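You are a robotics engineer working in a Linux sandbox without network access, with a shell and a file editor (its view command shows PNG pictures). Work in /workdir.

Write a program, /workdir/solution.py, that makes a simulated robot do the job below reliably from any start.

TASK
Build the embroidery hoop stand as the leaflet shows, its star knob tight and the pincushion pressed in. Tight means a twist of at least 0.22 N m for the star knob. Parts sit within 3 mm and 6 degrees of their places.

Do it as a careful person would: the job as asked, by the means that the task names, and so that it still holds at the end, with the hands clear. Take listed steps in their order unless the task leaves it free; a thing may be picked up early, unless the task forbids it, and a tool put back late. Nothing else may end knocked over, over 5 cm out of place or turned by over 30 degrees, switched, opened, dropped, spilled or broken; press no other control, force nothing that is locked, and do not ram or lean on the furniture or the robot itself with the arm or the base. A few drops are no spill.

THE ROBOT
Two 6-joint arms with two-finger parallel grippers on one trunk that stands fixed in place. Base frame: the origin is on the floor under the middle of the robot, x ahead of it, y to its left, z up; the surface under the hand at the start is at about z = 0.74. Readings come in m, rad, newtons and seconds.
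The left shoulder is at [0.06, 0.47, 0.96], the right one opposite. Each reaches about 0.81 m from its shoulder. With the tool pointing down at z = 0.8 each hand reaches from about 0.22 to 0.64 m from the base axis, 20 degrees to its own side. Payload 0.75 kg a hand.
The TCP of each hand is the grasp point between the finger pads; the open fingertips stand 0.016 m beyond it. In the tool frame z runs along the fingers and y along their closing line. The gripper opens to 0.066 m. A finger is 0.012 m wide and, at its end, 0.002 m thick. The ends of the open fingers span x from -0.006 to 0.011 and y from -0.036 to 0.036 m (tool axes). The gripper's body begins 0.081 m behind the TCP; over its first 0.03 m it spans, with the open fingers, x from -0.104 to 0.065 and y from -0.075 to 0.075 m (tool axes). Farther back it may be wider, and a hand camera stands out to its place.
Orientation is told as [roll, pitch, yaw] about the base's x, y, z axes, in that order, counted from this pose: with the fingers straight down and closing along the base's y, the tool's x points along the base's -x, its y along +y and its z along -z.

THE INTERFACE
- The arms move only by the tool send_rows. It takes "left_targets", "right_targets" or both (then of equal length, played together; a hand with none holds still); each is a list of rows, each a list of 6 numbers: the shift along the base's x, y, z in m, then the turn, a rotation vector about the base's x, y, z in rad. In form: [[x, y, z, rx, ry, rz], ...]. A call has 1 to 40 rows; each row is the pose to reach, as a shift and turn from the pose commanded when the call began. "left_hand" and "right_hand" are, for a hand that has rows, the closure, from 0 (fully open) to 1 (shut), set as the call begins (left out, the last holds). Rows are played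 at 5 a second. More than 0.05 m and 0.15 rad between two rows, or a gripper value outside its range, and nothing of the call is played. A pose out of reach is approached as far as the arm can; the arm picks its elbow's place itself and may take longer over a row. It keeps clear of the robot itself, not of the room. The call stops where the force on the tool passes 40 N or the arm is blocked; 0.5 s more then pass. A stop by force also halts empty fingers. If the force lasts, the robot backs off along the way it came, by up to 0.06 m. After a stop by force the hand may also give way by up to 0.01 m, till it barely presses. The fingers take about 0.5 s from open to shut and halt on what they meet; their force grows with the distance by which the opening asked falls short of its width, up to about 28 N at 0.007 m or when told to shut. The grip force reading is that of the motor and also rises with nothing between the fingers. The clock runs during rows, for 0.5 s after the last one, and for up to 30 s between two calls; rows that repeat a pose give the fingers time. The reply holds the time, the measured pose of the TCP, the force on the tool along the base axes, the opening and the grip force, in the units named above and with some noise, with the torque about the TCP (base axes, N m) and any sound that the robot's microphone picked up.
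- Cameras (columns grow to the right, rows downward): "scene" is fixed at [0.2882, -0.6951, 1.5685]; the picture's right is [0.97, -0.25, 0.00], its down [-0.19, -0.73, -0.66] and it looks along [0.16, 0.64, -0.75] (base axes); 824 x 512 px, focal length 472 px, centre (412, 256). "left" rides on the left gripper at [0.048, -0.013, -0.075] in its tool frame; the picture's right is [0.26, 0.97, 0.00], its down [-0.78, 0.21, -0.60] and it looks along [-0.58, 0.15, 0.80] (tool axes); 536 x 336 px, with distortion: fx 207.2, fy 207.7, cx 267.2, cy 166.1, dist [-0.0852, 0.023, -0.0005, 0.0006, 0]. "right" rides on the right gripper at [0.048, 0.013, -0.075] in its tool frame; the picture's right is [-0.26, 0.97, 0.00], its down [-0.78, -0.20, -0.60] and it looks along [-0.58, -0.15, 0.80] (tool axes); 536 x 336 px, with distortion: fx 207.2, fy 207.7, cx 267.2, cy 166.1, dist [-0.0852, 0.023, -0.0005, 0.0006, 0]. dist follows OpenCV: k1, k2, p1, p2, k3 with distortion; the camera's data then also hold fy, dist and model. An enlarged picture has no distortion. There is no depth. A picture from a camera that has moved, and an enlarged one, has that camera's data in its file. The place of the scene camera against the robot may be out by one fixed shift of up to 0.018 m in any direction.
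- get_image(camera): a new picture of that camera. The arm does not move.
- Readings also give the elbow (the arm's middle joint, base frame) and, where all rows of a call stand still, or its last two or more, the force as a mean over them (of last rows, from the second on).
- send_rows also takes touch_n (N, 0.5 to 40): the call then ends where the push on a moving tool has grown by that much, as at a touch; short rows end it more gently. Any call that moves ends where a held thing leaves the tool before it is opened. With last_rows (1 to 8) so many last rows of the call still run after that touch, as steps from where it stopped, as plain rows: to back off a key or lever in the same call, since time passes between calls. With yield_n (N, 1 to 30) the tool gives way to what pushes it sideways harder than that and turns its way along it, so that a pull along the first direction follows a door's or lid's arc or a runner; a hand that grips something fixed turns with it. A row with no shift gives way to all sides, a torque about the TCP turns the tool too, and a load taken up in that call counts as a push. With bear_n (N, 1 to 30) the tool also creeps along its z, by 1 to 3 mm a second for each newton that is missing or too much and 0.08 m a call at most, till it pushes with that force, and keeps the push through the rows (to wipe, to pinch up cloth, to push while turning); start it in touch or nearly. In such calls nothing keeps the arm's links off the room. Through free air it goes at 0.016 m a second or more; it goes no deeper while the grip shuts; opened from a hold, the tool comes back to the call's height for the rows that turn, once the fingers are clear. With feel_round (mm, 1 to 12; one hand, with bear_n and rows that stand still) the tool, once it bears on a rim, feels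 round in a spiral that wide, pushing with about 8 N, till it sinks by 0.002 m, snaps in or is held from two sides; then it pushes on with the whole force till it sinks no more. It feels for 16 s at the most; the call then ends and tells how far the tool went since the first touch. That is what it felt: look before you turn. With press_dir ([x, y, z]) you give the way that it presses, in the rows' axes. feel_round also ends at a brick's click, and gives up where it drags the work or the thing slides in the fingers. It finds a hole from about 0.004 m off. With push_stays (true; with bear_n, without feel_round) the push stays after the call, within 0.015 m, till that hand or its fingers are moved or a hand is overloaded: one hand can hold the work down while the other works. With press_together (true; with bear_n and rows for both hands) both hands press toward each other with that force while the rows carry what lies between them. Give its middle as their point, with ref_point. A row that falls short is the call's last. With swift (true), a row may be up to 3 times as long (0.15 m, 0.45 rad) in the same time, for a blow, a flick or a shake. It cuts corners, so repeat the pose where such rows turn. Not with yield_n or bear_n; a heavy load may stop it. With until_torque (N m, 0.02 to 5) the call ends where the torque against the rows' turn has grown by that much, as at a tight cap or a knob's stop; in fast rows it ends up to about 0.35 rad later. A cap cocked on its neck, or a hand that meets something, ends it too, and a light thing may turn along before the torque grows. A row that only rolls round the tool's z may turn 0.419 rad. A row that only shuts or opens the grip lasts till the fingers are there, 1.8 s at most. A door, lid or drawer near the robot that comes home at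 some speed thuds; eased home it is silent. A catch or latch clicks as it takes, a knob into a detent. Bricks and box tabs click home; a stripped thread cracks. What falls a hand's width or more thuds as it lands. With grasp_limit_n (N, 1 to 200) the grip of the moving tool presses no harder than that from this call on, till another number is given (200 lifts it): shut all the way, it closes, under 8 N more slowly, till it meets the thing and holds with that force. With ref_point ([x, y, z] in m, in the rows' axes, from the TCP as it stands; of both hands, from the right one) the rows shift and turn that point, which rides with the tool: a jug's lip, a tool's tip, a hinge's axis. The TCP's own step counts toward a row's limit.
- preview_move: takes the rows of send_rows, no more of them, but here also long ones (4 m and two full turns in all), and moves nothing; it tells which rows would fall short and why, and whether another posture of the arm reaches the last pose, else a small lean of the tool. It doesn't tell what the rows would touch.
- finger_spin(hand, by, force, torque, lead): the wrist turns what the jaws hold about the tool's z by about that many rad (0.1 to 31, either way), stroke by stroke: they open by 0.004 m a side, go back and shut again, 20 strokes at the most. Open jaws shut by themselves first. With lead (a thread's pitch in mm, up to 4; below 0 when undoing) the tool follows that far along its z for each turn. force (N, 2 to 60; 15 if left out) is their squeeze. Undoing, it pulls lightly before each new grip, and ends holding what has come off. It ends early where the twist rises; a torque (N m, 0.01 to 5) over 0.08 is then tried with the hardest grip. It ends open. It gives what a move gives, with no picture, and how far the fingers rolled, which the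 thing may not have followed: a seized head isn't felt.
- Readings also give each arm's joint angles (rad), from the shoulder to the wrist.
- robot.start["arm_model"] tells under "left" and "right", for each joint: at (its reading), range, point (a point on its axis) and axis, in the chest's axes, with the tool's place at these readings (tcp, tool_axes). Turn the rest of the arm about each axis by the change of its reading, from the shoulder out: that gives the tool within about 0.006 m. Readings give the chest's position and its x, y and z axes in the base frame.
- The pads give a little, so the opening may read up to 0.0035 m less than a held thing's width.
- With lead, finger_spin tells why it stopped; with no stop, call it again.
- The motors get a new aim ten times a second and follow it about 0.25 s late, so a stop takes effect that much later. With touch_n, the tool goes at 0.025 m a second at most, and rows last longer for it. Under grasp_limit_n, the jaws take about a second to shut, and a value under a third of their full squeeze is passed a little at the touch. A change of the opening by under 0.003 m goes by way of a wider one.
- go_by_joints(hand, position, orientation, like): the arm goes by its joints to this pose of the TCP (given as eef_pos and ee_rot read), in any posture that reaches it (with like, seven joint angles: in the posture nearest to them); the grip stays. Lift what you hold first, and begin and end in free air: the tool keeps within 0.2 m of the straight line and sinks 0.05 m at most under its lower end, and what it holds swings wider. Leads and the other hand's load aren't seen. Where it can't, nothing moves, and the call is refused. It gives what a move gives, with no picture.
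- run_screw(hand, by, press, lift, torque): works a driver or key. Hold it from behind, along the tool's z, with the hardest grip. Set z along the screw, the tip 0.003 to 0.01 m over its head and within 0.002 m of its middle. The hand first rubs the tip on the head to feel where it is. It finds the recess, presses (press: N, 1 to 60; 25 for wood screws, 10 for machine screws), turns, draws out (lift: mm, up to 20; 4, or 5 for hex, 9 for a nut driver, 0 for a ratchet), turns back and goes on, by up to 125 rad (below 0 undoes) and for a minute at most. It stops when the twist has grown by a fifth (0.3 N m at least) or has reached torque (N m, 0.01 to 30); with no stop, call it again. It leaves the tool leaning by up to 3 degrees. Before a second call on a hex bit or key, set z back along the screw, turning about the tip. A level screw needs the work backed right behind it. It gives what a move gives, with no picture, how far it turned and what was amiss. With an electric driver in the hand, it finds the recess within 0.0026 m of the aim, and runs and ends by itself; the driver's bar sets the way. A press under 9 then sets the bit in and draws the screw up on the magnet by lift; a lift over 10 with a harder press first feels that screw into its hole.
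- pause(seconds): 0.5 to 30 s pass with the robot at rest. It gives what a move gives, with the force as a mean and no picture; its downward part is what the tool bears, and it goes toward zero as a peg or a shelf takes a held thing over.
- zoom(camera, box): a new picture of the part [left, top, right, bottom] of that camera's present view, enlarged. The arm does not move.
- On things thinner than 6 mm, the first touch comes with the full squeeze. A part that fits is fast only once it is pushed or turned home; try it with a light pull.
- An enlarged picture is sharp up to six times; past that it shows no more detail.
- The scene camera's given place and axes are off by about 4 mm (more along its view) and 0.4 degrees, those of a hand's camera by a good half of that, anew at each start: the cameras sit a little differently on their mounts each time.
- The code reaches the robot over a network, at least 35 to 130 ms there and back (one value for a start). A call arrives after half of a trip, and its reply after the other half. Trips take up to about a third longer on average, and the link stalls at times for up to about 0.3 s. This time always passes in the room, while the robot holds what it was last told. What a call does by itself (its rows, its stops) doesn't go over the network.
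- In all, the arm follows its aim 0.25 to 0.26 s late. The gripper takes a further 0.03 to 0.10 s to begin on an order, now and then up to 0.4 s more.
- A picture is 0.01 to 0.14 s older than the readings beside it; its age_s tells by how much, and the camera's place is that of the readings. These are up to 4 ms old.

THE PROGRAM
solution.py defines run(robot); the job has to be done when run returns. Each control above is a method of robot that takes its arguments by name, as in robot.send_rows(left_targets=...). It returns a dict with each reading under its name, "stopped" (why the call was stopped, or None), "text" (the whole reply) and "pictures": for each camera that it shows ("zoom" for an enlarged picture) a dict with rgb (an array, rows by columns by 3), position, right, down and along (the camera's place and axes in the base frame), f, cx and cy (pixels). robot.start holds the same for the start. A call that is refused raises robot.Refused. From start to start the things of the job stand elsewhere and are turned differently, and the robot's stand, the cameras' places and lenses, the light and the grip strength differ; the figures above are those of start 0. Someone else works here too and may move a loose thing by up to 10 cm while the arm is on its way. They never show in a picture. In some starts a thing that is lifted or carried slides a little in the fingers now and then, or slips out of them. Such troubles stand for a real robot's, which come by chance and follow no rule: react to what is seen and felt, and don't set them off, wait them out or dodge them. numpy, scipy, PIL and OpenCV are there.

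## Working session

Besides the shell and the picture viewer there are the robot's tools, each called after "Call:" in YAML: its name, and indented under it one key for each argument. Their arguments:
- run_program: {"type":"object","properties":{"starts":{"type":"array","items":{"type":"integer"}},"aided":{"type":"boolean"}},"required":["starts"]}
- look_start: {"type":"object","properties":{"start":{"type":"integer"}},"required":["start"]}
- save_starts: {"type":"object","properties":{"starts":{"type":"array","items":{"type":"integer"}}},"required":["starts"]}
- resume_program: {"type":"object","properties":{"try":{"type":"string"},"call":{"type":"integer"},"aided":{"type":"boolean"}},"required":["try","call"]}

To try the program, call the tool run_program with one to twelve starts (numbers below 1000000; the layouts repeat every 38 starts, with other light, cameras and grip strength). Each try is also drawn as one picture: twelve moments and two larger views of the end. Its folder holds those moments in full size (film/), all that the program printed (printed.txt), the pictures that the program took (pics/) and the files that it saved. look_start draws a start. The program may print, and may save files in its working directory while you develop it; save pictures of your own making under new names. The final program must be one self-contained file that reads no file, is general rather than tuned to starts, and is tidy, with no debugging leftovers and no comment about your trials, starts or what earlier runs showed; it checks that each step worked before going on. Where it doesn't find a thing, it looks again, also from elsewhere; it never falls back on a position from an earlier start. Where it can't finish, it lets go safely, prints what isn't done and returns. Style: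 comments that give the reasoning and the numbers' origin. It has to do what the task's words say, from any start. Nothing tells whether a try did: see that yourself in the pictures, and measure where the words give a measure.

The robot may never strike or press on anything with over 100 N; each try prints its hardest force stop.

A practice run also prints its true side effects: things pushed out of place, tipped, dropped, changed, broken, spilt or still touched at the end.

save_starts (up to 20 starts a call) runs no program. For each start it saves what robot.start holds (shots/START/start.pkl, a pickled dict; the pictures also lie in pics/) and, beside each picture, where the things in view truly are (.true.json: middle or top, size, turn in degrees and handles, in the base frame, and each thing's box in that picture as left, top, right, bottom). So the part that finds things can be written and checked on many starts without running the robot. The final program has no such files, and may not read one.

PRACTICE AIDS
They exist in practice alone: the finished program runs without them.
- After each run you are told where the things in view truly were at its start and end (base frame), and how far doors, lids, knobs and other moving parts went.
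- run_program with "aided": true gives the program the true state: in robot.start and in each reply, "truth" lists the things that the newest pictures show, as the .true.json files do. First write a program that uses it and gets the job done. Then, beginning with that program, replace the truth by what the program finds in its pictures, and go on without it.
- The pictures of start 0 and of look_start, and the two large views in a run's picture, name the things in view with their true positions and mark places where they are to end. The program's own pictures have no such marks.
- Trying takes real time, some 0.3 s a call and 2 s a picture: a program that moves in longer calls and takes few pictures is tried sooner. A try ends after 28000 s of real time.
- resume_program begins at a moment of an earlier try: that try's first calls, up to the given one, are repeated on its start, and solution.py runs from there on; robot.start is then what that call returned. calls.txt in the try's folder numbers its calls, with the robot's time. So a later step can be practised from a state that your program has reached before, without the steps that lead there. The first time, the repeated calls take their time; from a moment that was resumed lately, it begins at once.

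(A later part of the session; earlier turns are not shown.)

```bash
cd /workdir; cat src/j_work.py
```

```text
# ---------------------------------------------------------------- handling

class Handler(Planner):
    """Picks things up, sets them down and fits them on, going by what the hands' cameras see."""

    def __init__(self, robot):
        super().__init__(robot)
        self.subject = None  # the thing that a hand last went for

    def offset(self, part, seat):
        """The twist from the seat to where the part is."""
        return twist_between(nearest_alike(part, seat.T, part.T), part.T)

    def find_lobes(self, part, views):
        """If the part is the knob, turn it to where its five lobes are seen."""
        before = part.local

        def share(local):
            part.local = local
            return Fit(views, [part], {part: spread(1, 0.3, 2)}, self.blockers, (2.5, 1.2, 0.8)).support(part)[0]

        if part.name == "knob":
            part.local = max((before @ upright(0, yaw * DEG) for yaw in range(0, 72, 8)), key=share)

    def glance(self, hand, part):
        """Look at a part, and at what carries it, with the hand that is about to take it."""
        root = part.chain()[-1]
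        family, before, radius = self.family(root), root.local, root.shape.radius
        points = np.vstack([root.points, part.points])
        view = self.snap(hand.camera, root.centre + (points - root.centre) * (1 + 12 * MM / radius))
        sigma = 3 * MM / radius / DEG
        doubt = spread(2, 0.2, sigma, 0.3) if tilt_of(root.T) < 1 * DEG else spread(2, sigma / 2)
        search([view], family, root, doubt * 1.5, self.blockers)
        if part is not root:
            self.find_lobes(part, [view])
        fit = Fit([view], family, {hand: hand.uncertainty(hand.q), root: doubt}, self.blockers, (2.5, 1.2, 0.6), {root: before})
        #D show(fit, [view], ''); log('   glance', part.name, np.array(fit.support(*family) + fit.support(part)) * [100, 1, 100, 1], 'drift', twist_between(hand.truly(hand.q, hand.errors), hand.T) / spread(1, 1), 'moved', twist_between(before, root.local) / spread(1, 1))
        # Two things that bear each other out need not be as plain as one alone.
        for body, seen in ((root, family), (part, [part])):
            if fit.support(*seen)[0] < body.plain * (1 if part is root else 0.7):
                root.local = before
                raise Moved(body)
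        hand.believe()

    def hover(self, hand, part, tool, openings):
        """Bring the fingers to just short of this pose at the part, as far open as there is room for.

        Gives the pose as corrected by a last look.
        """
        self.subject = part
        hold, out = inverse(part.T) @ tool, way_out(tool)
        clear = (part.points @ out).max() - carry(tool, TIPS) @ out + 12 * MM
        self.travel(hand, hand.raised(shifted(tool, out * clear), 15 * MM), **hand.jaws(OPEN))
        self.glance(hand, part)
        tool = nearest_alike(part, part.T, tool @ inverse(hold)) @ hold
        room = np.array([self.clearance(tool[None], gripper_skin(round(width / MM) + 3), self.standing(part))[0]
                         for width in openings])
        opening = openings[room > min(room.max() - 0.1 * MM, 0)].max()
        hand.line(shifted(tool, out * clear), **hand.jaws(opening))
        hand.line(shifted(tool, out * 5 * MM))
        return tool

    def pinch(self, part, move):
        """Shut the jaws on the part. Gives the tool pose that was aimed at."""
        hand = move.hand
        tool = self.hover(hand, part, move.pick, move.grip.opening + np.array([0, 4, 8, 12]) * MM)
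        beyond, slack = 0, min(1.2 * MM + 0.05 * np.ptp(part.points[:, 2]), 4 * MM)
        for _ in range(3):
            hand.approach(tool, TIPS, beyond)
            miss = twist_between(tool, hand.T)
            #D log('   at grip', miss / spread(1, 1), 'open %.0f' % (hand.width / MM))
            if length(miss[:2]) < 2 * MM and abs(miss[2]) < slack:
                break
            beyond = np.clip(beyond + 0.5 * miss[2], 0, 3 * MM)
        self.shut(part, move, tool)
        return tool

    def shut(self, part, move, tool):
        hand = move.hand
        self.fumbles.append(tool)
        if length((hand.T - tool)[:3, 3]) > 5 * MM:
            raise Trouble(f"the fingers do not get round the {part.name}")
        hand.set_jaws(0)
        #D log('   gripped %.1f of %.1f' % (hand.width / MM, move.grip.width / MM), twist_between(tool, hand.T) / spread(1, 1), 't', hand.reply['time_s'])
        if not 0.9 * move.grip.width - 3.5 * MM < hand.width < move.grip.widest + 3 * MM:  # the pads give
            raise Trouble(f"the jaws shut to {hand.width / MM:.0f} mm on the {part.name}")
        self.fumbles.pop()

    def draw_out(self, hand):
        """What has rolled under the cross arms has to come out sideways before it is lifted."""
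        part, others = hand.held, self.standing()
        roof = [body for body in others if body.name.endswith("arm") and body.parent and body.T[2, 3] > part.centre[2]]
        for shift in sorted(grid(*[np.arange(-80, 81, 10) * MM] * 2, [4 * MM]), key=length):
            sideways, up = np.linspace(4 * MM * EZ, shift, 5)[1:], shift + np.arange(0, 60, 8)[:, None] * MM * EZ
            if all(gaps(part.shape, shifted(part.T, up), body).min() > MM for body in roof):
                if not shift[:2].any():
                    return
                if self.clearance(shifted(hand.T, sideways), self.skin(hand), others).min() > -2 * MM \
                        and hand.strain(shifted(hand.T, sideways)).max() < np.inf:
                    return hand.follow(shifted(hand.T, sideways))

    def pick(self, part, move):
        self.hold(part, move, self.pinch(part, move))
        self.draw_out(move.hand)
        move.hand.rise(25 * MM, 6 * MM)

    def hold(self, part, move, tool):
        """Let the part ride in the hand that has shut on it at about this tool pose."""
        hand, meant = move.hand, inverse(tool) @ part.T
        hand.held, hand.grip = part, move.grip
        part.attach(hand)
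        part.local = shifted(part.local, (meant - part.local)[1, 3] * EY)  # the jaws centre it

    def face(self, taker, part):
        """Find a hand against the part in the other one. Against the black gripper that can fail: then the joints must do."""
        before, giver = taker.local, part.parent
        views = [self.snap(hand.camera, part.centre + 1.8 * (part.points - part.centre)) for hand in (giver, taker)]
        self.single_out(part, views[:1])
        seen, doubt = [part] + giver.tips + taker.tips, 1.5 * taker.uncertainty(taker.q)
        search(views, seen, taker, doubt, self.blockers, (6, 3, 3, 1.5, 0.8))
        fit = Fit(views, seen, {taker: doubt, part: spread(1.5, 2)}, self.blockers, (2.5, 1.2, 0.6))
        #D show(fit, views, ''); log('   face', fit.support(*seen, view=views[1]), fit.support(part), twist_between(before, taker.T) / spread(1, 1), doubt / spread(1, 1))
        if fit.support(*seen, view=views[1])[0] < 0.35:
            taker.local = before
        taker.believe()

    def turn_over(self, part):
        """Lift a part that lies on its head, and pass it from hand to hand."""
        giving, taking = self.plan_turnover(part)
        giver, taker = giving.hand, taking.hand
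        #D log('== turn over', part.name, giver.name, giving.cost, 'call', self.robot.calls, 't', self.robot.t)
        self.pick(part, giving)
        meant = giving.put @ part.local
        self.retire(taker)
        self.fly(giver, self.route(giver, giving.put))
        self.fly(taker, self.route(taker, taking.pick @ BACK_OFF), **taker.jaws(OPEN))
        self.face(taker, part)
        tool = nearest_alike(part, part.T, meant) @ inverse(meant) @ taking.pick
        taker.line(tool, 6 * MM)
        #D log('   at grip', twist_between(tool, taker.T) / spread(1, 1))
        self.shut(part, taking, tool)
        self.hold(part, taking, tool)
        giver.held = None
        giver.set_jaws(OPEN)
        giver.line(giver.T @ BACK_OFF)
        self.retire(giver)

    def let_go(self, hand, part):
        hand.set_jaws(hand.width + 14 * MM)
        top = max(body.points[:, 2].max() for body in self.family(part))
        hand.rise(top - carry(hand.T, TIPS)[2] + 15 * MM)

    def release(self, hand, onto=None):
        part, hand.held = hand.held, None
        part.attach(onto)
        self.let_go(hand, part)

    def spot(self, hand, points):
        """Bring the other hand's camera to where it sees the points from the side."""
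        spotter, middle = self.other(hand), points.mean(0)
        towards = np.arctan2(*(middle - spotter.shoulder)[1::-1])
        tools = [spotter.viewing(middle, towards + aside * DEG, tilt * DEG, distance)
                 for aside in range(-60, 61, 20) for tilt in (23, 38, 51) for distance in (0.2, 0.26, 0.32)]
        sight = carry(inverse(spotter.T), middle) - spotter.camera.local[:3, 3]
        if sight @ SIGHT > max(0.9 * length(sight), 0.17):  # it may stay where it is
            tools.append(spotter.T)
        tools = np.array(tools)
        eyes = (tools @ spotter.camera.local)[:, :3, 3]
        ways = unit(eyes - middle)
        cost = spotter.strain(tools) + 3 * length(eyes - middle) + ways[:, 2] \
            + (ways @ unit(hand.camera.T[:3, 3] - middle)) ** 2 + 0.3 * (length(eyes - spotter.camera.T[:3, 3]) > MM)
        cost[self.clearance(tools, gripper_skin(66), self.standing()) < 15 * MM] = np.inf
        best, least = None, np.inf
        for i in np.argsort(cost):
            if cost[i] < least and min(self.arms_apart(spotter, tools[i], shifted(hand.T, -drop * EZ)) for drop in (0, 0.07)) > 20 * MM:
                hidden = hidden_from(eyes[i], points, self.standing() + hand.pieces).mean()
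                if cost[i] + 2 * hidden < least:
                    best, least = tools[i], cost[i] + 2 * hidden
        #D log('   spot %.2f' % least, best is not None and (best @ spotter.camera.local)[:3, 3] - middle)
        if best is None:
            raise Trouble("there is no place to watch from")
        if length(twist_between(best, spotter.T)) > 1e-6:
            if self.leeway(spotter, self.route(spotter, best)) < -10 * MM:
                self.retire(spotter)
            self.fly(spotter, self.route(spotter, best), **spotter.jaws(OPEN))

    def joint_points(self, part, seat, height):
        """Points round the lower end of the part, this high over its seat, and round what it is about to meet."""
        points = carry(seat.T, part.shape.points[part.shape.points[:, 2] < 25 * MM][::3]) + height * EZ
        return np.vstack([points + 10 * MM * EZ, points - 20 * MM * EZ])

    def single_out(self, part, views):
        """Search ever more widely for a part, until it is plainly seen."""
        self.find_lobes(part, views)
        before, best = part.local, (-1, None)
        for size in (2, 5, 10):
            sigma = spread(size, size * MM / min(part.shape.radius, 0.04) / DEG)
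            if size > 2 and part.parent in self.hands:
                sigma *= [1, 0.2, 1, 0.2, 1, 0.2]  # between the pads it can only slide and swing
            part.local = before
            search(views, [part], part, sigma, self.blockers, (3, 3, 2, 1.5, 0.8, 0.5)[2 * (size == 2):])
            share = Fit(views, [part], {part: spread(1.5, 3)}, self.blockers, (1.5, 0.8)).support(part)[0]
            if share > best[0] + 0.05:
                best = share, part.local
            if share > part.plain:
                break
        part.local = best[1]

    def watch(self, part, seat, wide=False, play=lying(1.5, 0.7)):
        """Find the part against what carries its seat, with both hands' cameras; play is how that may have shifted.

        A wide look also makes sure that all that is built so far is still in place.
        """
        ground = seat.chain()[-1]
        built = [body for body in self.family(ground) if body is not part]
        before = {body: body.local for body in (ground, part, *self.hands)}
        points = np.vstack([ground.points, part.points]) if wide else self.joint_points(part, seat, self.offset(part, seat)[2])
        points = np.vstack([points, points.mean(0) + grid(*[(-30 * MM, 30 * MM)] * 3)])
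        views = [self.snap(hand.camera, points) for hand in self.hands]
        free = {hand: hand.uncertainty(hand.q) if wide else spread(0.8, 0.15) for hand in self.hands} | {ground: play}
        search(views, built, ground, play * (2.5 if wide else 1.5), self.blockers)
        for hand, view in zip(self.hands, views) if wide else ():
            search([view], built, hand, free[hand], self.blockers, (2, 1.5, 0.8))
        fit = Fit(views, built, free, self.blockers, (2.5, 1.2, 0.6), before)
        if fit.support(*built)[0] < 0.75 * ground.plain:
            #D show(fit, views, ''); log('   ground lost', wide, fit.support(*built))
            for body, local in before.items():
                body.local = local
            if wide:
                raise Moved(ground)
            return self.watch(part, seat, True, 2 * play)
        self.single_out(part, views)
        free |= {body: spread(0.4, 0.7, 1.5, 0.15) for body in built[1:]} | {part: spread(1.5, 2)}
        fit = Fit(views, built + [part], free, self.blockers, (2, 1.2, 0.8, 0.5), before | {b: b.home for b in built[1:]})
        #D show(fit, views, ''); log('   watch', 'WIDE' * wide, 'off', self.offset(part, seat) / spread(1, 1), 'sup', np.array([fit.support(*b, view=v)[0] for b in ([part], built) for v in views]), 'slid %.1f' % (length(twist_between(before[ground], ground.local)[:3]) / MM), *['LOW %s %d/%d' % (b.name, 100 * fit.support(b)[0], fit.support(b)[1]) for b in built if fit.support(b)[0] < .5 and fit.support(b)[1] > 12], 'drift', *[twist_between(h.truly(h.q, h.errors), h.T)[:3] / MM for h in self.hands])
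        for hand in self.hands:
            hand.believe()
        if fit.support(part)[0] < part.plain * (0.45 if part.parent in self.hands else 0.65):  # black fingers hide edges
            part.local = before[part]
            raise Moved(part)
        for body in built[1:] if wide and ground.name == "base" else ():
            share, visible = fit.support(body)
            if (0.55 * body.plain - share) * visible > 5:
                raise Moved(body)
        return self.offset(part, seat)

    def over(self, hand, seat, height):
        """The tool pose that holds the part this high straight above its seat."""
        return shifted(nearest_alike(hand.held, seat.T, hand.held.T), height * EZ) @ inverse(hand.held.local)

    def sink(self, hand, seat, height):
        """Let the part down along what guides it, in steps, as each millimetre past a jam adds a newton."""
        part, jams = hand.held, 0
        while jams < 2 and (above := self.offset(part, seat)[2] - height) > 2.5 * MM:
            goal = shifted(hand.T, -above / np.ceil(above / (11 * MM)) * EZ)
            hand.line(goal, 6 * MM)
            #D self.tell('sink %.1f' % (height / MM), hand, seat)
            if (hand.T - goal)[2, 3] > 2.5 * MM:
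                hand.wriggle(hand.by_wrist(hand.joints_for(goal), TIPS)[0], TIPS, 3 * MM)
                #D self.tell('sink wriggle', hand, seat)
                jams += 1

    def next_gate(self, part, seat):
        """The highest gate that the part has not passed, if any."""
        offset = self.offset(part, seat)
        return next((gate for gate in seat.gates if offset[2] + seat.span * length(offset[3:5]) > gate - 2.2 * MM), None)

    def pass_gate(self, hand, seat, gate, lowest, feeling):
        """Try to get the held part past a tip or into a rim: aim and push; if it rests on the edge, rub it about."""
        part, mouth, height = hand.held, hand.held.local[:3, 3], gate - 0.5 * MM
        self.sink(hand, seat, gate + 5 * MM)
        pressing = hand.approach(self.over(hand, seat, height), mouth, beyond=min(height - lowest, 5 * MM))
        #D self.tell('peck %.1f' % (gate / MM), hand, seat)
        if self.next_gate(part, seat) == gate:
            hand.wriggle(pressing, mouth, 3 * MM)
            #D self.tell('wriggle', hand, seat)
        if self.next_gate(part, seat) == gate and feeling and part.name not in FOLDS:  # its 8 N would swing those
            hand.feel_round()
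            #D self.tell('felt', hand, seat); log(told(hand.reply))
        if length(self.watch(part, seat)[3:5]) > 2.5 * DEG and self.next_gate(part, seat) == gate:
            hand.rise(8 * MM, 4 * MM)  # pressed askew, it springs back part of the way
            self.watch(part, seat)

    def bring(self, part, move):
        """Bring the held part to just above its first gate, in sight of both hands."""
        hand, seat = move.hand, move.seat
        # The first look is from above the post, as someone may have moved the base meanwhile.
        self.travel(hand, hand.raised(move.put, max(seat.headroom, TABLE_Z + 0.1 - seat.T[2, 3] - seat.short) + 4 * MM))
        self.spot(hand, self.joint_points(part, seat, seat.gates[0]))
        height = self.watch(part, seat, wide=True)[2]
        if length(self.offset(part, seat)[:2]) > 8 * MM:
            hand.line(self.over(hand, seat, max(height, seat.gates[0] + 10 * MM)))
        hand.line(self.over(hand, seat, seat.gates[0] + 5 * MM))
        #D self.tell('hover', hand, seat)
        self.watch(part, seat)

    def insert(self, hand, seat):
        part, tries = hand.held, collections.Counter()
        while tries[None] < 3 and max(tries.values(), default=0) < 7:
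            lowest = seat.short and seat.short + (hand.grip.hold - inverse(part.local))[2, 3]  # more if gripped deeper
            gate = self.next_gate(part, seat)
            tries[gate] += 1
            if gate:
                self.pass_gate(hand, seat, gate, lowest, tries[gate] % 2 == 0)
                continue
            self.sink(hand, seat, lowest)
            # Once it is well past its last gate, it drops home when let go.
            if self.offset(part, seat)[2] < lowest + 2.5 * MM or self.watch(part, seat)[2] < seat.gates[-1] - 4 * MM:
                return
        raise Trouble(f"the {part.name} does not go on")

    def set_down(self, part, move):
        hand = move.hand
        self.travel(hand, hand.raised(move.put, 25 * MM))
        hand.line(self.over(hand, move.seat, -2 * MM), 6 * MM)
        #D self.tell('down', hand, move.seat)
        self.release(hand)
        rest = nearest_alike(part, move.seat.T, part.T)
        part.local = shifted(rest, (part.T - rest)[:3, 3] * [1, 1, 0])

    def shove(self, part, hand, tool, shift, opening=0.0):
        """Set the fingertips down in or on the part, and draw it along."""
        #D log('== shove', part.name, hand.name, shift / MM, 'call', self.robot.calls, 't', self.robot.t)
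        tool = self.hover(hand, part, tool, np.array([opening]))
        pressing = hand.approach(tool, TIPS, lift=7 * MM)
        #D log('   in slot', twist_between(tool, hand.T) / spread(1, 1))
        if (hand.T - tool)[2, 3] > 3 * MM and not opening:
            hand.wriggle(pressing, TIPS, 4 * MM)
        hand.line(shifted(tool, shift + 4 * MM * unit(shift * [1, 1, 0])), 3 * MM)  # the tips have 4 mm of play
        #D log('   shoved', twist_between(tool, hand.T) / spread(1, 1))
        hand.rise(0.04)
        part.local = shifted(part.T, shift)
        self.find_again(part)

    def rescue(self, part, seat=None):
        """Get a part that has fallen badly to where it can be taken properly."""
        kits = [[part.parent.grip]] if part.parent in self.hands else (rough_grips(part.name, skew) for skew in (0, 25, 45))
        for move in (self.plan_rescue(part, seat, kit) for kit in kits if kit):
            #D log('== rescue', part.name, move.cost, move.grip and move.grip.widest / MM)
            if move.cost < np.inf:
                self.carry_out(part, move)
                return self.find_again(part)
        move = self.plan_roll(part) if part.name in ROLLERS and tilt_of(part.T) > 55 * DEG else NO_CARRY
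        if move.cost == np.inf:
            raise Lost(f"no hand gets the {part.name} to its place")
        self.shove(part, move.hand, move.pick, (move.seat.T - part.T)[:3, 3] - 2 * MM * EZ, move.grip.opening)

    def carry_out(self, part, move):
        #D move.hand and log('== carry', part.name, 'cost %.1f' % move.cost, move.hand.name, 'tilt %.0f' % (tilt_of(move.grip.hold @ pose(DOWN)) / DEG), 'from', part.T[:3, 3], 'to', move.seat.T[:3, 3], 'gates' * len(move.seat.gates[:1]), 'call', self.robot.calls, 't', self.robot.t)
        hand, seat = move.hand, move.seat
        if move.cost > 20 and overturned(part):
            return self.turn_over(part)
        if move.cost > 8 and self.hemmed_in(part):
            return self.shove(part, *self.plan_shove(part))
        if move.cost == np.inf:
            return self.rescue(part, seat)
        if hand.held is None:
            self.pick(part, move)
        if seat.parent is None:
            return self.set_down(part, move)
        self.bring(part, move)
        try:
            self.insert(hand, seat)
        except Trouble:
            if hand.holds():  # else it may well have dropped home
                raise
        self.release(hand, seat.parent)
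        self.check(part, seat)

    def check(self, part, seat, play=lying(1.5, 0.7)):
        """Look whether a part has gone home or hangs where it was let go; failing both, look from elsewhere."""
        home = nearest_alike(part, seat.T, part.T)
        for guess in (home, part.T):
            part.attach(seat.parent, guess)
            with contextlib.suppress(Trouble):
                return self.watch(part, seat, True, play)
        part.attach(seat.parent, home)
        return self.look_over(part, seat, 2 * play)

    def look_over(self, part, seat, play=lying(3, 1.4)):
        """Stand back with both hands, and look at a part on its seat and at all that is built."""
        part.attach(seat.parent)
        for hand in self.hands:
            self.spot(hand, self.joint_points(part, seat, 0))
        return self.watch(part, seat, True, play)

    def recover(self, trouble):
        """Get the hands clear, and look for whatever is no longer known to be where it was."""
        for hand in self.hands:
            if hand.held and not hand.holds():
                hand.held.attach(None)
                hand.held = None
            if hand.held is None:
                hand.set_jaws(hand.width + 14 * MM)
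            hand.anchor()
            if hand.T[2, 2] > -0.55 and hand.held is None:  # fingers that lie this flat have to draw back first
                hand.line(hand.T @ BACK_OFF)
                self.retire(hand)
            elif hand.T[2, 3] < TABLE_Z + 0.21:  # else it is above the finished stand already
                hand.rise(0.05)
        lost = trouble.body if isinstance(trouble, Moved) else self.subject.chain()[-1]
        if lost.chain()[-1] not in self.hands:
            self.find_again(lost)
        for hand in self.hands:
            if hand.held and lost.name != "base":  # it needs a fresh grip, or has to wait
                self.carry_out(hand.held, self.plan_aside(hand.held, self.all("base")))
```

```bash
cd /workdir; cat src/i_plan.py
```

```text
# ---------------------------------------------------------------- choosing hands, grips and places

class Grip:
    """A way to hold a part: hold is the tool's pose in the part's frame."""

    def __init__(self, at, bearing, width, tilt, cost=0.0, skew=0, spare=10):
        """at (mm) is where the fingers pinch and how low their tips go; skew turns the jaws against the part."""
        R = tool_pose(0, bearing * DEG, tilt * DEG)[:3, :3] @ turn(EZ * skew * DEG)
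        z, x0, x1, _, _ = FINGER[0]
        lowest = min(R[2] @ (x0, 0, z), R[2] @ (x1, 0, z))
        self.hold = pose(R, (at - np.r_[R[:2] @ ((x0 + x1) / 2, 0, z - 3), lowest]) * MM)
        self.width = width * MM
        self.widest = (width + 12 * abs(np.sin(skew * DEG))) / np.cos(skew * DEG) * MM  # the pads are 12 mm wide
        self.opening = max(self.width + spare * MM, self.widest + 0.6 * spare * MM)  # the least that gets round it
        self.cost = cost


def grips(name, sites, tilts, skews=(0,)):
    """The grips at sites (place, bearing, width, cost) in which the open gripper clears the part itself."""
    found = [Grip(np.array(at), bearing, width, tilt, cost + (tilt / 30) ** 2, skew)  # leaning fingers bear on less
             for at, bearing, width, cost in sites for tilt in tilts for skew in skews]
    return [grip for grip in found if grip.opening < OPEN
            and SHAPES[name].distance(carry(grip.hold, gripper_skin(round(grip.opening / MM))[:, :3])).min() > 0]


@functools.lru_cache(None)
def rough_grips(name, skew):
    """Grips from all round, and askew: good enough to carry a part, though not to fit it."""
    sites = [((0, 0, z), 0, 14, 0) for z in range(12, 75, 12)] if name == "leg" else SITES[name]
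    kit = grips(name, sites, range(-150, 151, 15), {skew, -skew})
    for grip in kit:
        grip.cost = length(carry(grip.hold, TIPS) - SHAPES[name].centre) / (20 * MM)
    return kit


def rim_sites(radius, angles, height, width):
    return [(radius * heading(a * DEG) + height * EZ, a + side, width, 0) for a in angles for side in (90, -90)]


# Beside the notch, where an arm is whole; farther out or less deep only if need be.
ARM_SITES = [((x, 0, z), bearing, 32, (x > 30) + (z > 2)) for x in (28, 42) for z in (2, 7) for bearing in (0, 180)]
SITES = {
    "base": [((*POST, 30), a, 18 if a % 180 else 12, 0) for a in range(0, 360, 90)],
    "spool": [((0, 0, 18), 0, 25.5, 0)],
    "pincushion": [((0, 0, 16), 0, 39.5, 0)],
    "column": [((0, 0, 16), 0, 41.6, 0)],
    "dark arm": ARM_SITES,
    "pale arm": ARM_SITES,
    "washer": [((0, 0, 1.2), 0, 27.2, 0)],
    "knob": [((0, 0, 6.5), 0, 37, 0)],
    "leg": [((0, 0, 45), 0, 14, 0)],
    "inner hoop": rim_sites(72.5, (25, 45, 65), 5, 7),
    "outer hoop": rim_sites(79.9, range(-60, 241, 15), 6, 6.2),
}
GRIPS = {name: grips(name, sites, range(-40, 41, 10) if "hoop" in name else (*range(-80, 81, 10), -55, -45, 45, 55))
         for name, sites in SITES.items()}
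# The one grip in which the wrist can spin the knob: upright, and on its axis.
SPINNING = Grip(np.array([0, 0, 6]), 0, 37, 0)
SPINNING.hold[:2, 3] = 0
# How many turns about its axis leave a part as it was; the others count as round.
FOLDS = {"base": 1, "dark arm": 2, "pale arm": 2, "inner hoop": 4, "outer hoop": 1}
ROLLERS = ("spool", "pincushion", "column", "knob", "leg")  # these can rest on their sides
REGRIP_COST = 4.0  # as much as leaning the fingers by 60 degrees
ELBOW_ROOM = {"board": 8, "dark arm": 25, "pale arm": 25}  # mm beside the base; fingers get at the others with 14
STROKE = 2.75  # rad each way, within the wrist's roll
BACK_OFF = pose(at=-0.06 * EZ)  # takes one hand's fingers clear of the other's
UPRIGHT_REACH = 0.565  # from the shoulder: upper arm and forearm, less room for corrections

Options = collections.namedtuple("Options", "kit cost tools")  # cost and tool pose for each hand and each grip of the kit
Carry = collections.namedtuple("Carry", "cost hand grip pick put seat")
NO_CARRY = Carry(np.inf, *[None] * 5)


class Seat(Body):
    """Where a part is to go (mm).

    gates are the heights above that at which it meets a tip or a rim. short is
    the height at which the fingers have to let go, and slack how high it may
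    come to rest.
    """

    span = 0  # how far from the part's axis its gates lie, if one can catch without the others

    def __init__(self, on, at, gates=(), yaw=0.0, short=0, slack=2, attitude=np.eye(4)):
        super().__init__("seat", local=upright(np.multiply(at, MM), yaw) @ attitude, parent=on)
        self.gates, self.short, self.slack = np.multiply(gates, MM), short * MM, slack * MM
        self.headroom = max(self.gates, default=0) - self.short + 10 * MM


def alike(part, T):
    """The poses that cannot be told from T."""
    n = FOLDS.get(part.name, 24)
    return np.array([T @ upright(0, 2 * np.pi * k / n) for k in range(n)])


def nearest_alike(part, T, near):
    step = 2 * np.pi / FOLDS.get(part.name, 1e6)
    M = T[:3, :3].T @ near[:3, :3]
    return T @ upright(0, step * round(np.arctan2(M[1, 0] - M[0, 1], M[0, 0] + M[1, 1]) / step))


def overturned(part):
    return part.parent is None and STEEPEST.get(part.name) == 180 and tilt_of(part.T) > 80 * DEG


def flip(part):
    """What turns the part end over end."""
    return pose(turn(EX * np.pi), 2 * part.shape.centre[2] * EZ)


def way_out(tools):
    """The direction nearest to upward in which open fingers slide off a part."""
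    closing = tools[..., :3, 1]
    return unit(EZ - closing * closing[..., 2:])


def gaps(shape, poses, other):
    """The distance of the shape, at each of a stack of poses, from another body."""
    relative, small, large = inverse(other.T) @ poses, shape, other.shape
    if small.radius > large.radius:
        relative, small, large = np.linalg.inv(relative), large, small
    return large.distance(carry(relative, small.few).reshape(-1, 3)).reshape(-1, len(small.few)).min(1)


class Planner(Finder):
    """Works out which hand takes a thing, how, and by way of which places."""

    def __init__(self, robot):
        super().__init__(robot)
        self.fumbles = []  # tool poses at which a grip has failed

    def rate(self, hand, tools, width, obstacles):
        """The cost of going to each of the tool poses with the jaws this far open, and away again."""
        out, skin = way_out(tools), gripper_skin(round(width / MM))
        cost = hand.strain(tools) + 0.5 * hand.strain(shifted(tools, 15 * MM * out)) \
            + np.where(np.abs(tools[:, 2, 1]) < 0.55, 6 * tools[:, 2, 1] ** 2, np.inf)
        for fumble in self.fumbles:  # rather try 20 degrees or 25 mm from there
            cost += 1.5 * np.exp(-(((tools - fumble) * [2, 2, 2, 40]) ** 2).sum((1, 2)))
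        for lift in (0, 0.02, 0.05, 0.09):
            live = np.flatnonzero(cost < np.inf)
            if not len(live) or not obstacles:
                break
            above = hand.raised(shifted(tools[live], min(lift, 0.05) * out[live]), max(lift - 0.05, 0))
            room = self.clearance(above, skin, obstacles)
            cost[live] += np.where(room > 0, 0.5 * np.exp(-np.abs(room) / (4 * MM)), np.inf)
            if lift == 0:  # better where the jaws can also open wide
                cost[live] += self.clearance(above, gripper_skin(round(width / MM) + 12), obstacles) < 0
        return cost

    def options(self, part, seat=None, roughly=False, kit=None):
        """For each hand and grip, the cost and the best tool pose with the part on the seat, or where it is.

        Roughly, only the arms' reach is looked at.
        """
        T, headroom = (shifted(seat.T, seat.short * EZ), seat.headroom) if seat else (part.T, 0)
        kit, obstacles = kit or GRIPS[part.name], [] if roughly else self.standing(part)
        tools = alike(part, T)[None] @ np.array([grip.hold for grip in kit])[:, None]
        flat = tools.reshape(-1, 4, 4)
        cost = np.array([self.rate(hand, flat, kit[-1].opening, obstacles) + 0.5 * hand.strain(shifted(flat, headroom * EZ))
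                         for hand in self.hands]).reshape(2, len(kit), -1)
        if seat is None and part.parent in self.hands:
            cost[:] = np.inf
            cost[self.hands.index(part.parent), [grip is part.parent.grip for grip in kit]] = 0
        return Options(kit, cost.min(2), tools[np.arange(len(kit)), cost.argmin(2)])

    def pickings(self, part):
        """The options for taking a part; one with like ends that lies on its side can be stood on either."""

        def cost(local):
            part.local = local
            return (self.options(part).cost + [grip.cost for grip in GRIPS[part.name]]).min()

        if part.name in ("spool", "column", "washer", "leg") and part.parent is None and tilt_of(part.T) > 55 * DEG:
            part.local = min(part.local, part.local @ flip(part), key=cost)
        return self.options(part)

    def best_carry(self, source, target, seat):
        """The best hand and grip that two sets of options share."""
        cost = source.cost + target.cost + [grip.cost for grip in source.kit]
        h, g = np.unravel_index(cost.argmin(), cost.shape)
        return Carry(cost[h, g], self.hands[h], source.kit[g], source.tools[h, g], target.tools[h, g], seat)

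    def on_table(self, P):
        """How far points lie within the part of the table that is known to be there and clear."""
        known = np.vstack([board.points for board in self.all("board")])
        x, y = P[..., 0], P[..., 1]
        return np.min([x - self.brink[0] - self.brink[1] * y, known[:, 0].max() - x,
                       y - known[:, 1].min() + 0.05, known[:, 1].max() + 0.05 - y], 0)

    def rests(self, part, avoid=(), tilt=0.0):
        """Free places where the part can be set down: an upright leg needs a hole, the others level ground."""
        others = self.standing(part) + list(avoid)
        if part.name == "leg" and not tilt:
            seats = [Seat(on, at, [TENONS["leg"]]) for on, at in self.holes]
            return [seat for seat in seats if all(length(leg.T[:3, 3] - seat.T[:3, 3]) > 10 * MM for leg in self.all("leg"))]
        R = turn(EX * tilt)
        attitude = pose(R, (0, -R[1, 2] * part.shape.centre[2], -(part.shape.points @ R[2]).min()))
        places = grid(np.linspace(0.25, 0.62, 24), np.linspace(-0.55, 0.55, 68), [TABLE_Z] * (3 if part.name in FOLDS else 1))
        yaws = np.random.default_rng(0).integers(8, size=len(places)) * 45 * DEG + yaw_of(self.all("board")[0].T)
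        spots = np.array(list(map(upright, places, yaws)))
        core = carry(spots, carry(attitude, part.shape.few) * [0.75, 0.75, 0] + 10 * MM * EZ)  # the rest may overhang
        free = self.on_table(core).min(1) > (30 if tilt else 10) * MM
        for body in sorted(others, key=lambda body: body.name not in SLABS):
            upon = (body.distance(core.reshape(-1, 3)).reshape(len(spots), -1).max(1) < -5 * MM) \
                & (body.name in SLABS and body not in avoid)
            spots[upon, 2, 3] += SLABS.get(body.name, 0) * MM
            room = ELBOW_ROOM.get(part.name, 14) + 5 if body in avoid else 14
            free &= upon | (gaps(part.shape, spots @ attitude, body) > room * MM)
        return [Seat(None, T[:3, 3] / MM, yaw=yaw_of(T), attitude=attitude) for T in spots[free]]

    def cheapest(self, rests, move_to, best=NO_CARRY):
        """The best of the moves to the rests, looking closely only at those that are roughly good."""
        for move in sorted((move_to(rest, True) for rest in rests), key=lambda move: move.cost)[:150]:
            if move.cost + 0.5 < best.cost:
                best = min(best, move_to(move.seat, False), key=lambda move: move.cost)
        return best

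    def plan(self, part, seat, regrip_cost=REGRIP_COST):
        """The first carry of the cheapest way to the seat, if need be by way of a resting place."""
        source, target = self.pickings(part), self.options(part, seat)
        direct = self.best_carry(source, target, seat)

        def by_way_of(rest, roughly):
            between = self.options(part, rest, roughly)
            first = self.best_carry(source, between, rest)
            return first._replace(cost=first.cost + regrip_cost + self.best_carry(between, target, seat).cost)

        if direct.cost <= regrip_cost + source.cost.min() + target.cost.min():
            return direct
        return self.cheapest(self.rests(part), by_way_of, direct)

    def plan_aside(self, part, avoid):
        """The carry to a resting place clear of the bodies to avoid, and near the middle, where both hands reach."""
        source = self.pickings(part)

        def aside(rest, roughly):
            move = self.best_carry(source, self.options(part, rest, roughly), rest)
            return move._replace(cost=move.cost + 10 * abs(rest.T[1, 3]))

        move = self.cheapest(self.rests(part, avoid), aside)
        stuck = move.cost == np.inf and part.parent in self.hands  # from wherever it is put, it can be taken anew
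        return self.plan_aside(part, ()) if stuck and avoid else move

    def plan_rescue(self, part, seat, kit):
        """The carry that takes a part by any grip of the kit, and lays it down where it can be taken to the seat."""
        few = (self.options(part, kit=kit).cost + [grip.cost for grip in kit]).min(0).argsort()[:6]
        source = self.options(part, kit=[kit[g] for g in few])
        if source.cost.min() == np.inf:
            return NO_CARRY
        onward = [grip.cost for grip in GRIPS[part.name]] + (self.options(part, seat).cost.clip(0, 20) if seat else np.zeros(1))

        def laid(rest, roughly):
            move = self.best_carry(source, self.options(part, rest, roughly, source.kit), rest)
            return move._replace(cost=move.cost + (self.options(part, rest, roughly).cost + onward).min())

        tilts = [90] if part.name == "leg" else [0, 90] if part.name in ROLLERS else [0] if "hoop" in part.name else [0, 180]
        return self.cheapest([rest for tilt in tilts for rest in self.rests(part, self.all("base"), tilt * DEG)], laid)

    def plan_roll(self, part):
        """The carry that draws a lying part off what it has rolled against, with the fingertips astride it."""
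        r, others = GRIPS[part.name][0].width / MM / 2, self.standing(part)
        kit = [Grip(np.array([-0.8 * r * k, 0, share * part.shape.high[2] / MM]), 0, 1.2 * r, k * tilt, spare=0)
               for share in (0.2, 0.45, 0.7) for k in (1, -1) for tilt in range(60, 121, 15)]
        source = self.options(part, kit=kit)
        goals = [Seat(None, shift, attitude=part.T) for shift in grid(*[range(-40, 41, 10)] * 2, [0]) if length(shift) > 15]
        ways = shifted(part.T, np.linspace(2 * MM * EZ, [(goal.T - part.T)[:3, 3] + 2 * MM * EZ for goal in goals], 4))
        room = np.min([gaps(part.shape, stage, body) for stage in ways[1:] for body in others]
                      + [self.on_table(carry(ways[-1], part.shape.few)).min(1) - 10 * MM], 0)

        def rolled(goal, roughly):
            move = self.best_carry(source, self.options(part, goal, roughly, kit), goal)
            return move._replace(cost=move.cost + self.options(part, goal, roughly, rough_grips(part.name, 0)[::2]).cost.min())

        return self.cheapest(itertools.compress(goals, room > -MM), rolled)

    def plan_slide(self, base, for_spinning):
        """The base's way to where its post is within reach, and the parts that lie in that way.

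        The knob can only be spun by a hand that stands upright over the post.
        Beyond that, the less either hand has to lean its fingers, the better.
        """
        moves = grid(np.arange(-0.2, 0.011, 0.01), np.arange(-0.1, 0.101, 0.005), [0], [0], [0], np.arange(-28, 29, 14) * DEG)
        post = base.T @ pose(at=np.r_[POST, 0] * MM)
        reach = np.array([length((post[:3, 3] + moves[:, :3] - hand.root)[:, :2]) for hand in self.hands])
        cost = for_spinning * 1000 * np.maximum(reach - UPRIGHT_REACH, 0).min(0) \
            + 200 * (np.maximum(reach - 0.54, 0) ** 2).sum(0) + length(moves * [10, 10, 0, 0, 0, 3]) + (length(moves) > MM)
        ways = np.array([[nudged(post, k * move) for move in moves] for k in (0.35, 0.7, 1)]) @ inverse(post) @ base.T
        cost[self.on_table(carry(ways[-1], base.shape.few)).min(1) < min(self.on_table(base.points).min() - MM, 5 * MM)] = np.inf
        crowded = {}
        for body in self.standing(base):
            wanted = min(ELBOW_ROOM.get(body.name, 14) * MM, gaps(base.shape, base.T[None], body)[0] - MM)
            crowded[body] = np.min([gaps(base.shape, stage, body) for stage in ways], 0) < wanted
            cost[crowded[body]] += REGRIP_COST if body.name in GRIPS else np.inf
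        best = cost.argmin()
        #D log('slide', moves[best], 'cost %.1f' % cost[best], 'reach', reach[:, best], [b.name for b in crowded if crowded[b][best]])
        return [Body("base", base.shape, T) for T in (base.T, *ways[:, best])], [body for body in crowded if crowded[body][best]]

    def plan_spin(self, knob):
        """The upright grip on the knob, with the wrist wound back for a stroke."""
        tools = alike(knob, upright(knob.T[:3, 3])) @ SPINNING.hold
        hand = min(self.hands, key=lambda hand: hand.strain(tools).min())
        tool = tools[np.abs(hand.joints_for(tools)[:, 5] + STROKE).argmin()]
        return Carry(hand.strain(tools).min(), hand, SPINNING, tool, tool, None)

    def plan_hold(self, handle, motion=np.eye(4)):
        """How to hold the base by its post, or by a part on it, all through a motion."""
        kit = GRIPS[handle.name]
        tools = (alike(handle, handle.T)[:, None] @ np.array([grip.hold for grip in kit])).reshape(-1, 4, 4)
        cost = np.array([self.rate(hand, tools, kit[-1].opening, self.standing(handle)) + hand.strain(motion @ tools)
                         for hand in self.hands]) + np.resize([grip.cost for grip in kit], len(tools))
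        h, i = np.unravel_index(cost.argmin(), cost.shape)
        return Carry(cost[h, i], self.hands[h], kit[i % len(kit)], tools[i], motion @ tools[i], None)

    def plan_turnover(self, part):
        """The carries of one hand that lifts an overturned part by its foot, and of the other that takes it by its top."""
        kit, costs, picks = self.options(part, Seat(part, 0, attitude=flip(part)))
        straight = min(kit, key=lambda grip: grip.cost)
        # The second hand takes an arm at its other end, and a round part across the first hand's jaws.
        facing = inverse(straight.hold) @ upright(0, np.pi if part.name in FOLDS else np.pi / 2) @ flip(part)
        best = NO_CARRY, None
        for h, (giver, taker) in enumerate((self.hands, self.hands[::-1])):
            places = grid([0.34, 0.42], [1.04, 1.12, 1.2], range(30, 121, 30), (60, 75, 90), range(0, 360, 45))
            takes = np.array([tool_pose((x, 0, z), np.sign(giver.shoulder[1]) * bearing * DEG, tilt * DEG) @ upright(0, roll * DEG)
                              for x, z, bearing, tilt, roll in places])
            taking = taker.strain(takes) + taker.strain(takes @ BACK_OFF)
            for g in np.flatnonzero(costs[h] < np.inf):
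                offers = takes @ facing @ kit[g].hold
                cost = costs[h, g] + kit[g].cost + taking + giver.strain(offers) + giver.strain(offers @ BACK_OFF)
                i = cost.argmin()
                if cost[i] < best[0].cost:
                    best = Carry(cost[i], giver, kit[g], picks[h, g], offers[i], None), Carry(0, taker, straight, takes[i], None, None)
        if best[1] is None:
            raise Lost(f"no hand gets at the overturned {part.name}")
        return best

    def hemmed_in(self, part):
        """Round parts can be taken from any side, but a cross arm may lie too close along a board."""
        return part.name.endswith("arm") and self.options(part).cost.min() > 4

    def plan_shove(self, arm):
        """The hand, the tool pose and the shift that draw a cross arm into the open, by shut fingertips in its slot."""
        shifts, others = grid(*[np.arange(-0.05, 0.051, 0.0025)] * 2, [0]), self.standing(arm)
        spots = shifted(upright((*arm.centre[:2], TABLE_Z), yaw_of(arm.T)), shifts)
        room = np.min([gaps(arm.shape, spots, body) for body in others] + [self.on_table(spots[:, :3, 3])], 0)
        goal = spots[np.argmax(np.minimum(room, 22 * MM) - 0.1 * length(shifts))]
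        depth = (8 if arm.name == "pale arm" else 2) * MM  # 5 to 6 mm into the slot
        start, end = carry(arm.T, (depth + 4 * MM) * EZ) - 4 * MM * EZ, carry(goal, depth * EZ)
        along = yaw_of(arm.T) / DEG + 90 * (arm.name == "pale arm")  # the tips only fit along the slot's long side
        pokes = [Grip(0, along + side + skew, 0, tilt, abs(skew) / 10 + (tilt / 21) ** 2)
                 for side in (0, 180) for skew in (-25, 0, 25) for tilt in (-30, -15, 0, 15, 30, 45)]
        holds = np.array([poke.hold for poke in pokes])
        cost = np.array([sum(self.rate(hand, shifted(holds, at), 0, others) for at in (start, end)) for hand in self.hands]) \
            + [poke.cost for poke in pokes]
        if cost.min() == np.inf:
            raise Lost(f"no hand gets at the {arm.name}")
        h, i = np.unravel_index(cost.argmin(), cost.shape)
        return self.hands[h], shifted(holds[i], start), end - start
```

```bash
cd /workdir; cat src/f_cell.py; cat dev/build.sh; cat dev/e12.py; ls dev
```

```text
# ---------------------------------------------------------------- two arms among things

@functools.lru_cache(None)
def gripper_skin(width):
    """Points all over the gripper (opening in mm), each with the clearance that it needs."""
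    inside = grid(*[np.arange(a + 3 * MM, b, 14 * MM) for a, b in zip(PALM.low, PALM.high)])
    depth = -PALM.distance(inside)
    points = np.vstack([shape.points + EY * k * width / 2 * MM for k in (1, -1) for shape in FINGER_PIECES[k]]
                       + [PALM.points, inside[(depth > 0) & (depth < 14 * MM)]])
    size = np.select([points[:, 2:] > 0, points[:, 2:] > -40 * MM], [3 * MM, 7 * MM], 14 * MM)
    points = points[np.unique(np.c_[(points / size).round(), size], axis=0, return_index=True)[1]]
    z, x0, x1, _, y = FINGER[0]
    points = np.vstack([points, grid([x0, x1], [-width / 2 - y, width / 2 + y], [z]) * MM])
    return np.c_[points, np.interp(points[:, 2] / MM, [-80, -15, 14], [8, 2, 0.5]) * MM]


# Balls of about 45 mm radius that cover the gripper, for keeping the arms apart.
GRIPPER_BALLS = np.array([(0, 25, -15), (0, -25, -15), (10, 50, -85), (10, -50, -85), (35, 0, -85),
                          (-70, 0, -110), (0, 0, -140)]) * MM


class Cell:
    """The two hands, the fixed camera and the things whose places are known."""

    def __init__(self, robot):
        self.robot = robot
        self.hands = []
        self.hands += [Hand(robot, side, self.hands) for side in ("left", "right")]
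        self.scene = Body("scene", local=camera_pose(robot.start["pictures"]["scene"]))
        self.things, self.no_go = [], []
        self.astray = []  # a thing that is being looked for and what it carries, where they last were

    def other(self, hand):
        return self.hands[hand is self.hands[0]]

    @property
    def blockers(self):
        return self.things + self.hands[0].pieces + self.hands[1].pieces

    def snap(self, camera, points=None):
        """An enlarged picture that frames the points, or the camera's whole view."""
        lens = self.robot.start["pictures"][camera.name]
        size = np.array(lens["rgb"].shape[1::-1])
        middle, half = size / 2, size / 2
        if points is not None:
            Q = carry(inverse(camera.T), points)
            xy = Q[:, :2] / np.maximum(Q[:, 2:], 5 * MM)
            r2 = np.minimum((xy ** 2).sum(1, keepdims=True), 3)
            k1, k2 = lens.get("dist", (0, 0))[:2]
            uv = np.clip(lens["f"] * xy * (1 + k1 * r2 + k2 * r2 ** 2) + [lens["cx"], lens["cy"]], 0, size)
            half = size / 2 * np.clip(1.15 * (np.ptp(uv, axis=0) / size).max(), 1 / 6, 1)
            middle = np.clip((uv.min(0) + uv.max(0)) / 2, half, size - half)
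        box = [int(round(v)) for v in (*(middle - half), *(middle + half))]
        return View(self.robot.zoom(camera=camera.name, box=box)["pictures"]["zoom"], camera)

    def keep(self, view):
        """Make the view independent of where the arms go next."""
        for hand in self.hands:
            for piece in hand.pieces[view.camera is hand.camera:]:
                view.cover(piece.points)
            shoulder, elbow, wrist = hand.links(hand.q)
            limbs = [(shoulder - 0.2 * EZ, shoulder, 0.09), (shoulder, elbow, 0.055), (elbow, wrist, 0.045)]
            for a, b, radius in limbs if view.camera is not hand.camera else ():
                ball = radius * unit(grid(*[(-1, 0, 1)] * 3))
                view.cover(np.vstack([a + ball, b + ball]))
        if view.camera.parent:
            view.camera = Body(view.camera.name, local=view.camera.local, parent=Body("hand", local=view.camera.parent.T))
        return view

    def all(self, name):
        return [body for body in self.things if body.name == name]

    def family(self, root):
        """A thing, followed by all that it carries."""
        return [root] + [body for body in self.things if root in body.chain()[1:]]

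    def standing(self, *but):
        """The things that no hand holds."""
        return [body for body in self.things if not set(body.chain()) & {*but, *self.hands}]

    def skin(self, hand):
        skin = gripper_skin(round(hand.width / MM))
        if hand.held is None:
            return skin
        load = carry(hand.held.local, hand.held.shape.points[::2])
        return np.vstack([skin, np.c_[load, np.zeros(len(load))]])

    def clearance(self, tools, skin, bodies):
        """For each of a stack of tool poses, the room to spare round the skin (20 mm at most)."""
        P = carry(tools, skin[:, :3]).reshape(-1, 3)
        x, y, z = P.T.copy()
        room, least, most = z - TABLE_Z, P.min(0), P.max(0)
        for body in bodies + self.no_go + self.astray:
            points = body.points
            low, high = points.min(0) - 25 * MM, points.max(0) + 25 * MM
            if (low < most).all() and (high > least).all():
                near = np.flatnonzero((z < high[2]) & (x > low[0]) & (x < high[0]) & (y > low[1]) & (y < high[1]))
                room[near] = np.minimum(room[near], body.distance(P[near]))
        return np.minimum((room.reshape(len(tools), -1) - skin[:, 3]).min(1), 20 * MM)

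    def balls(self, hand, T):
        shoulder, elbow, wrist = hand.links(hand.joints(T))
        balls = [np.linspace(shoulder, elbow, 7), np.linspace(elbow, wrist, 7), carry(T, GRIPPER_BALLS)]
        if hand.held:
            shape = hand.held.shape
            core = shape.centre + (shape.points[::12] - shape.centre) * max(1 - 35 * MM / shape.radius, 0)
            balls.append(carry(T @ hand.held.local, core))
        return np.vstack(balls)

    def arms_apart(self, hand, T, other_T=None):
        other = self.other(hand)
        theirs = self.balls(other, other.T if other_T is None else other_T)
        return length(self.balls(hand, T)[:, None] - theirs).min() - 90 * MM

    def leeway(self, hand, route):
        """Below zero if the route comes within 20 mm of the other arm, unless the hand is that near already."""
        return min(self.arms_apart(hand, tool) for tool in route) - min(20 * MM, self.arms_apart(hand, hand.T) - 5 * MM)

    def route(self, hand, T):
        """Poses that lead up, across above the tallest thing, and down to T."""
        skin = self.skin(hand)[:, :3]
        ceiling = max([TABLE_Z + 0.1] + [body.points[:, 2].max() for body in self.standing() + self.astray]) + 22 * MM

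        def climb(tool):
            lack = max(ceiling - (skin @ tool[2, :3]).min() - tool[2, 3], 0)
            return [hand.raised(tool, lift) for lift in np.linspace(0, lack, int(np.ceil(lack / 0.03)) + 1)]

        def across(a, b):
            # Rows may shift 0.05 m and turn 0.15 rad; the joints' shares can add up.
            swivel = 10 * length(twist_between(hand.tool(a), hand.tool(a + (b - a) / 10))[3:])
            n = int(max(np.abs(b - a)[:3].max() / 0.09, swivel / 0.13)) + 1
            return [climb(hand.truly(q, hand.errors))[-1] for q in np.linspace(a, b, n + 1)[1:]]

        up, down = climb(hand.T), climb(T)[::-1]
        a, b = hand.joints_for(up[-1]), hand.joints_for(down[0])
        direct = up[1:] + across(a, b)[:-1] + down
        if self.leeway(hand, direct) > 0:
            return direct
        # Else the waist swings only while the arm is drawn in.
        drawn_in, reaching = sorted((a, b), key=lambda q: length((hand.tool(q)[:3, 3] - hand.shoulder)[:2]))
        corner = np.r_[reaching[0], drawn_in[1:]]
        return max(direct, up[1:] + across(a, corner) + across(corner, b)[:-1] + down, key=lambda way: self.leeway(hand, way))

    def travel(self, hand, T, **options):
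        if self.leeway(hand, self.route(hand, T)) < 0:
            self.retire(self.other(hand))
        self.fly(hand, self.route(hand, T), **options)

    def fly(self, hand, route, **options):
        hand.drift = np.eye(4)
        hand.follow(route, **options)

    def retire(self, hand):
        """Draw the hand back towards its own shoulder, out of the other's way."""
        waist = np.clip(hand.q[0], -0.7, 0.7)
        T = tool_pose(hand.shoulder + 0.24 * heading(waist) + 0.03 * EZ, waist - np.clip(hand.q[5], -1, 1), 0.2)
        self.fly(hand, self.route(hand, T))

    def unblock_scene(self, hand, points):
        """Fold the arm up where it hides the fewest of the points from the fixed camera."""
        eye, out = self.scene.T[:3, 3], np.sign(hand.shoulder[1])
        sights = unit(points - eye)

        def cost(T):
            aside = length(np.cross((self.balls(hand, T) - eye)[:, None], sights)).min(0)
            return (aside < 55 * MM).mean() + 0.01 * abs(hand.joints(T)[0])

        self.travel(hand, min((hand.tool(np.array([out * waist, lean, 1.55 - lean, 0, 1.4, 0]))
                               for waist in (0, 0.6, 1.2, 1.8) for lean in (-0.5, -0.2, 0.05)), key=cost))


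#!/bin/sh
# usage: build.sh [dev tail file]; lines marked "#D " are live in dev builds and dropped from the final one
cd /workdir
if [ -n "$1" ]; then cat src/*.py | sed 's/#D //' > solution.py; cat dev/devlib.py dev/$1 >> solution.py; else cat src/*.py | grep -v '#D ' > solution.py; fi
python -m py_compile solution.py && rm -rf __pycache__; date +%T
LIMIT=2900
def run(robot):
    c=Dropper(Spy(robot)); log(time.strftime('%T')); c.robot.limit=LIMIT
    try:
        with slot(5): c.take_stock()
        c.build(); log('BUILT')
    except (Lost,Trouble) as e: log('GAVE UP',repr(e),c.undone[:1])
    except Exception: log('FAILED',traceback.format_exc()[-900:])
    c.robot.limit=1e9; c.stand_down()
    if not c.undone: verdict(c)
    log('END',c.robot.t,'calls',c.robot.calls,'pics',c.robot.n,'cpu %.0f'%time.process_time(),time.strftime('%T'),'mem',resource.getrusage(0).ru_maxrss//1024)
class Dropper(Builder):
    def __init__(s,r):
        super().__init__(r); g=s.rng=np.random.default_rng(int(1e7*abs(sum(r.start['left_eef_pos'])+sum(r.start['right_wrist_force']))))
        s.pending=[g.choice(['spool','pincushion','column','dark arm','pale arm','washer','knob','knob']),'leg','inner hoop','outer hoop']; s.skip=g.integers(4); log('DROPS',s.pending,s.skip)
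    def fly(s,hand,route,**o):
        p=hand.held
        if p and p.name in s.pending and (p.name!='leg' or sum(k in s.done for k in LEGS)>=s.skip):
            s.pending.remove(p.name); k=min(int(len(route)*s.rng.uniform(.25,1.1))+1,len(route))
            if p.name=='leg': s.skip=min(s.skip+1,3)
            super().fly(hand,route[:k],**o); log('DROP',p.name,'%d/%d'%(k,len(route)),p.centre,'t',s.robot.t)
            hand.set_jaws(hand.width+6*MM); hand.set_jaws(0); route=route[k:] or route[-1:]
        super().fly(hand,route,**o)
body.py
body2.py
body3.py
build.sh
cal1.py
cal10.py
cal2.pkl
cal2.py
cal3.py
cal4.py
cal5.py
cal6.py
cal7.py
cal8.py
cal9.py
col.pkl
common.py
d.py
det.py
devlib.py
draw.py
dry.py
dry.sh
e1.py
e10.py
e11.py
e12.py
e2.py
e3.py
e4.py
e5.py
e6.py
e7.py
e8.py
e9.py
ed.py
fake.py
l.py
lib0.py
lie.py
lk.py
lk2.py
lk3.py
lk3.sh
lk4.py
models.py
mont.py
o.sh
plot.py
raw.py
replay.py
res.py
res2.py
rp2.py
sag.py
src_021
src_023
src_024
src_025
t.py
t2.py
t3.py
top.py
v.py
```

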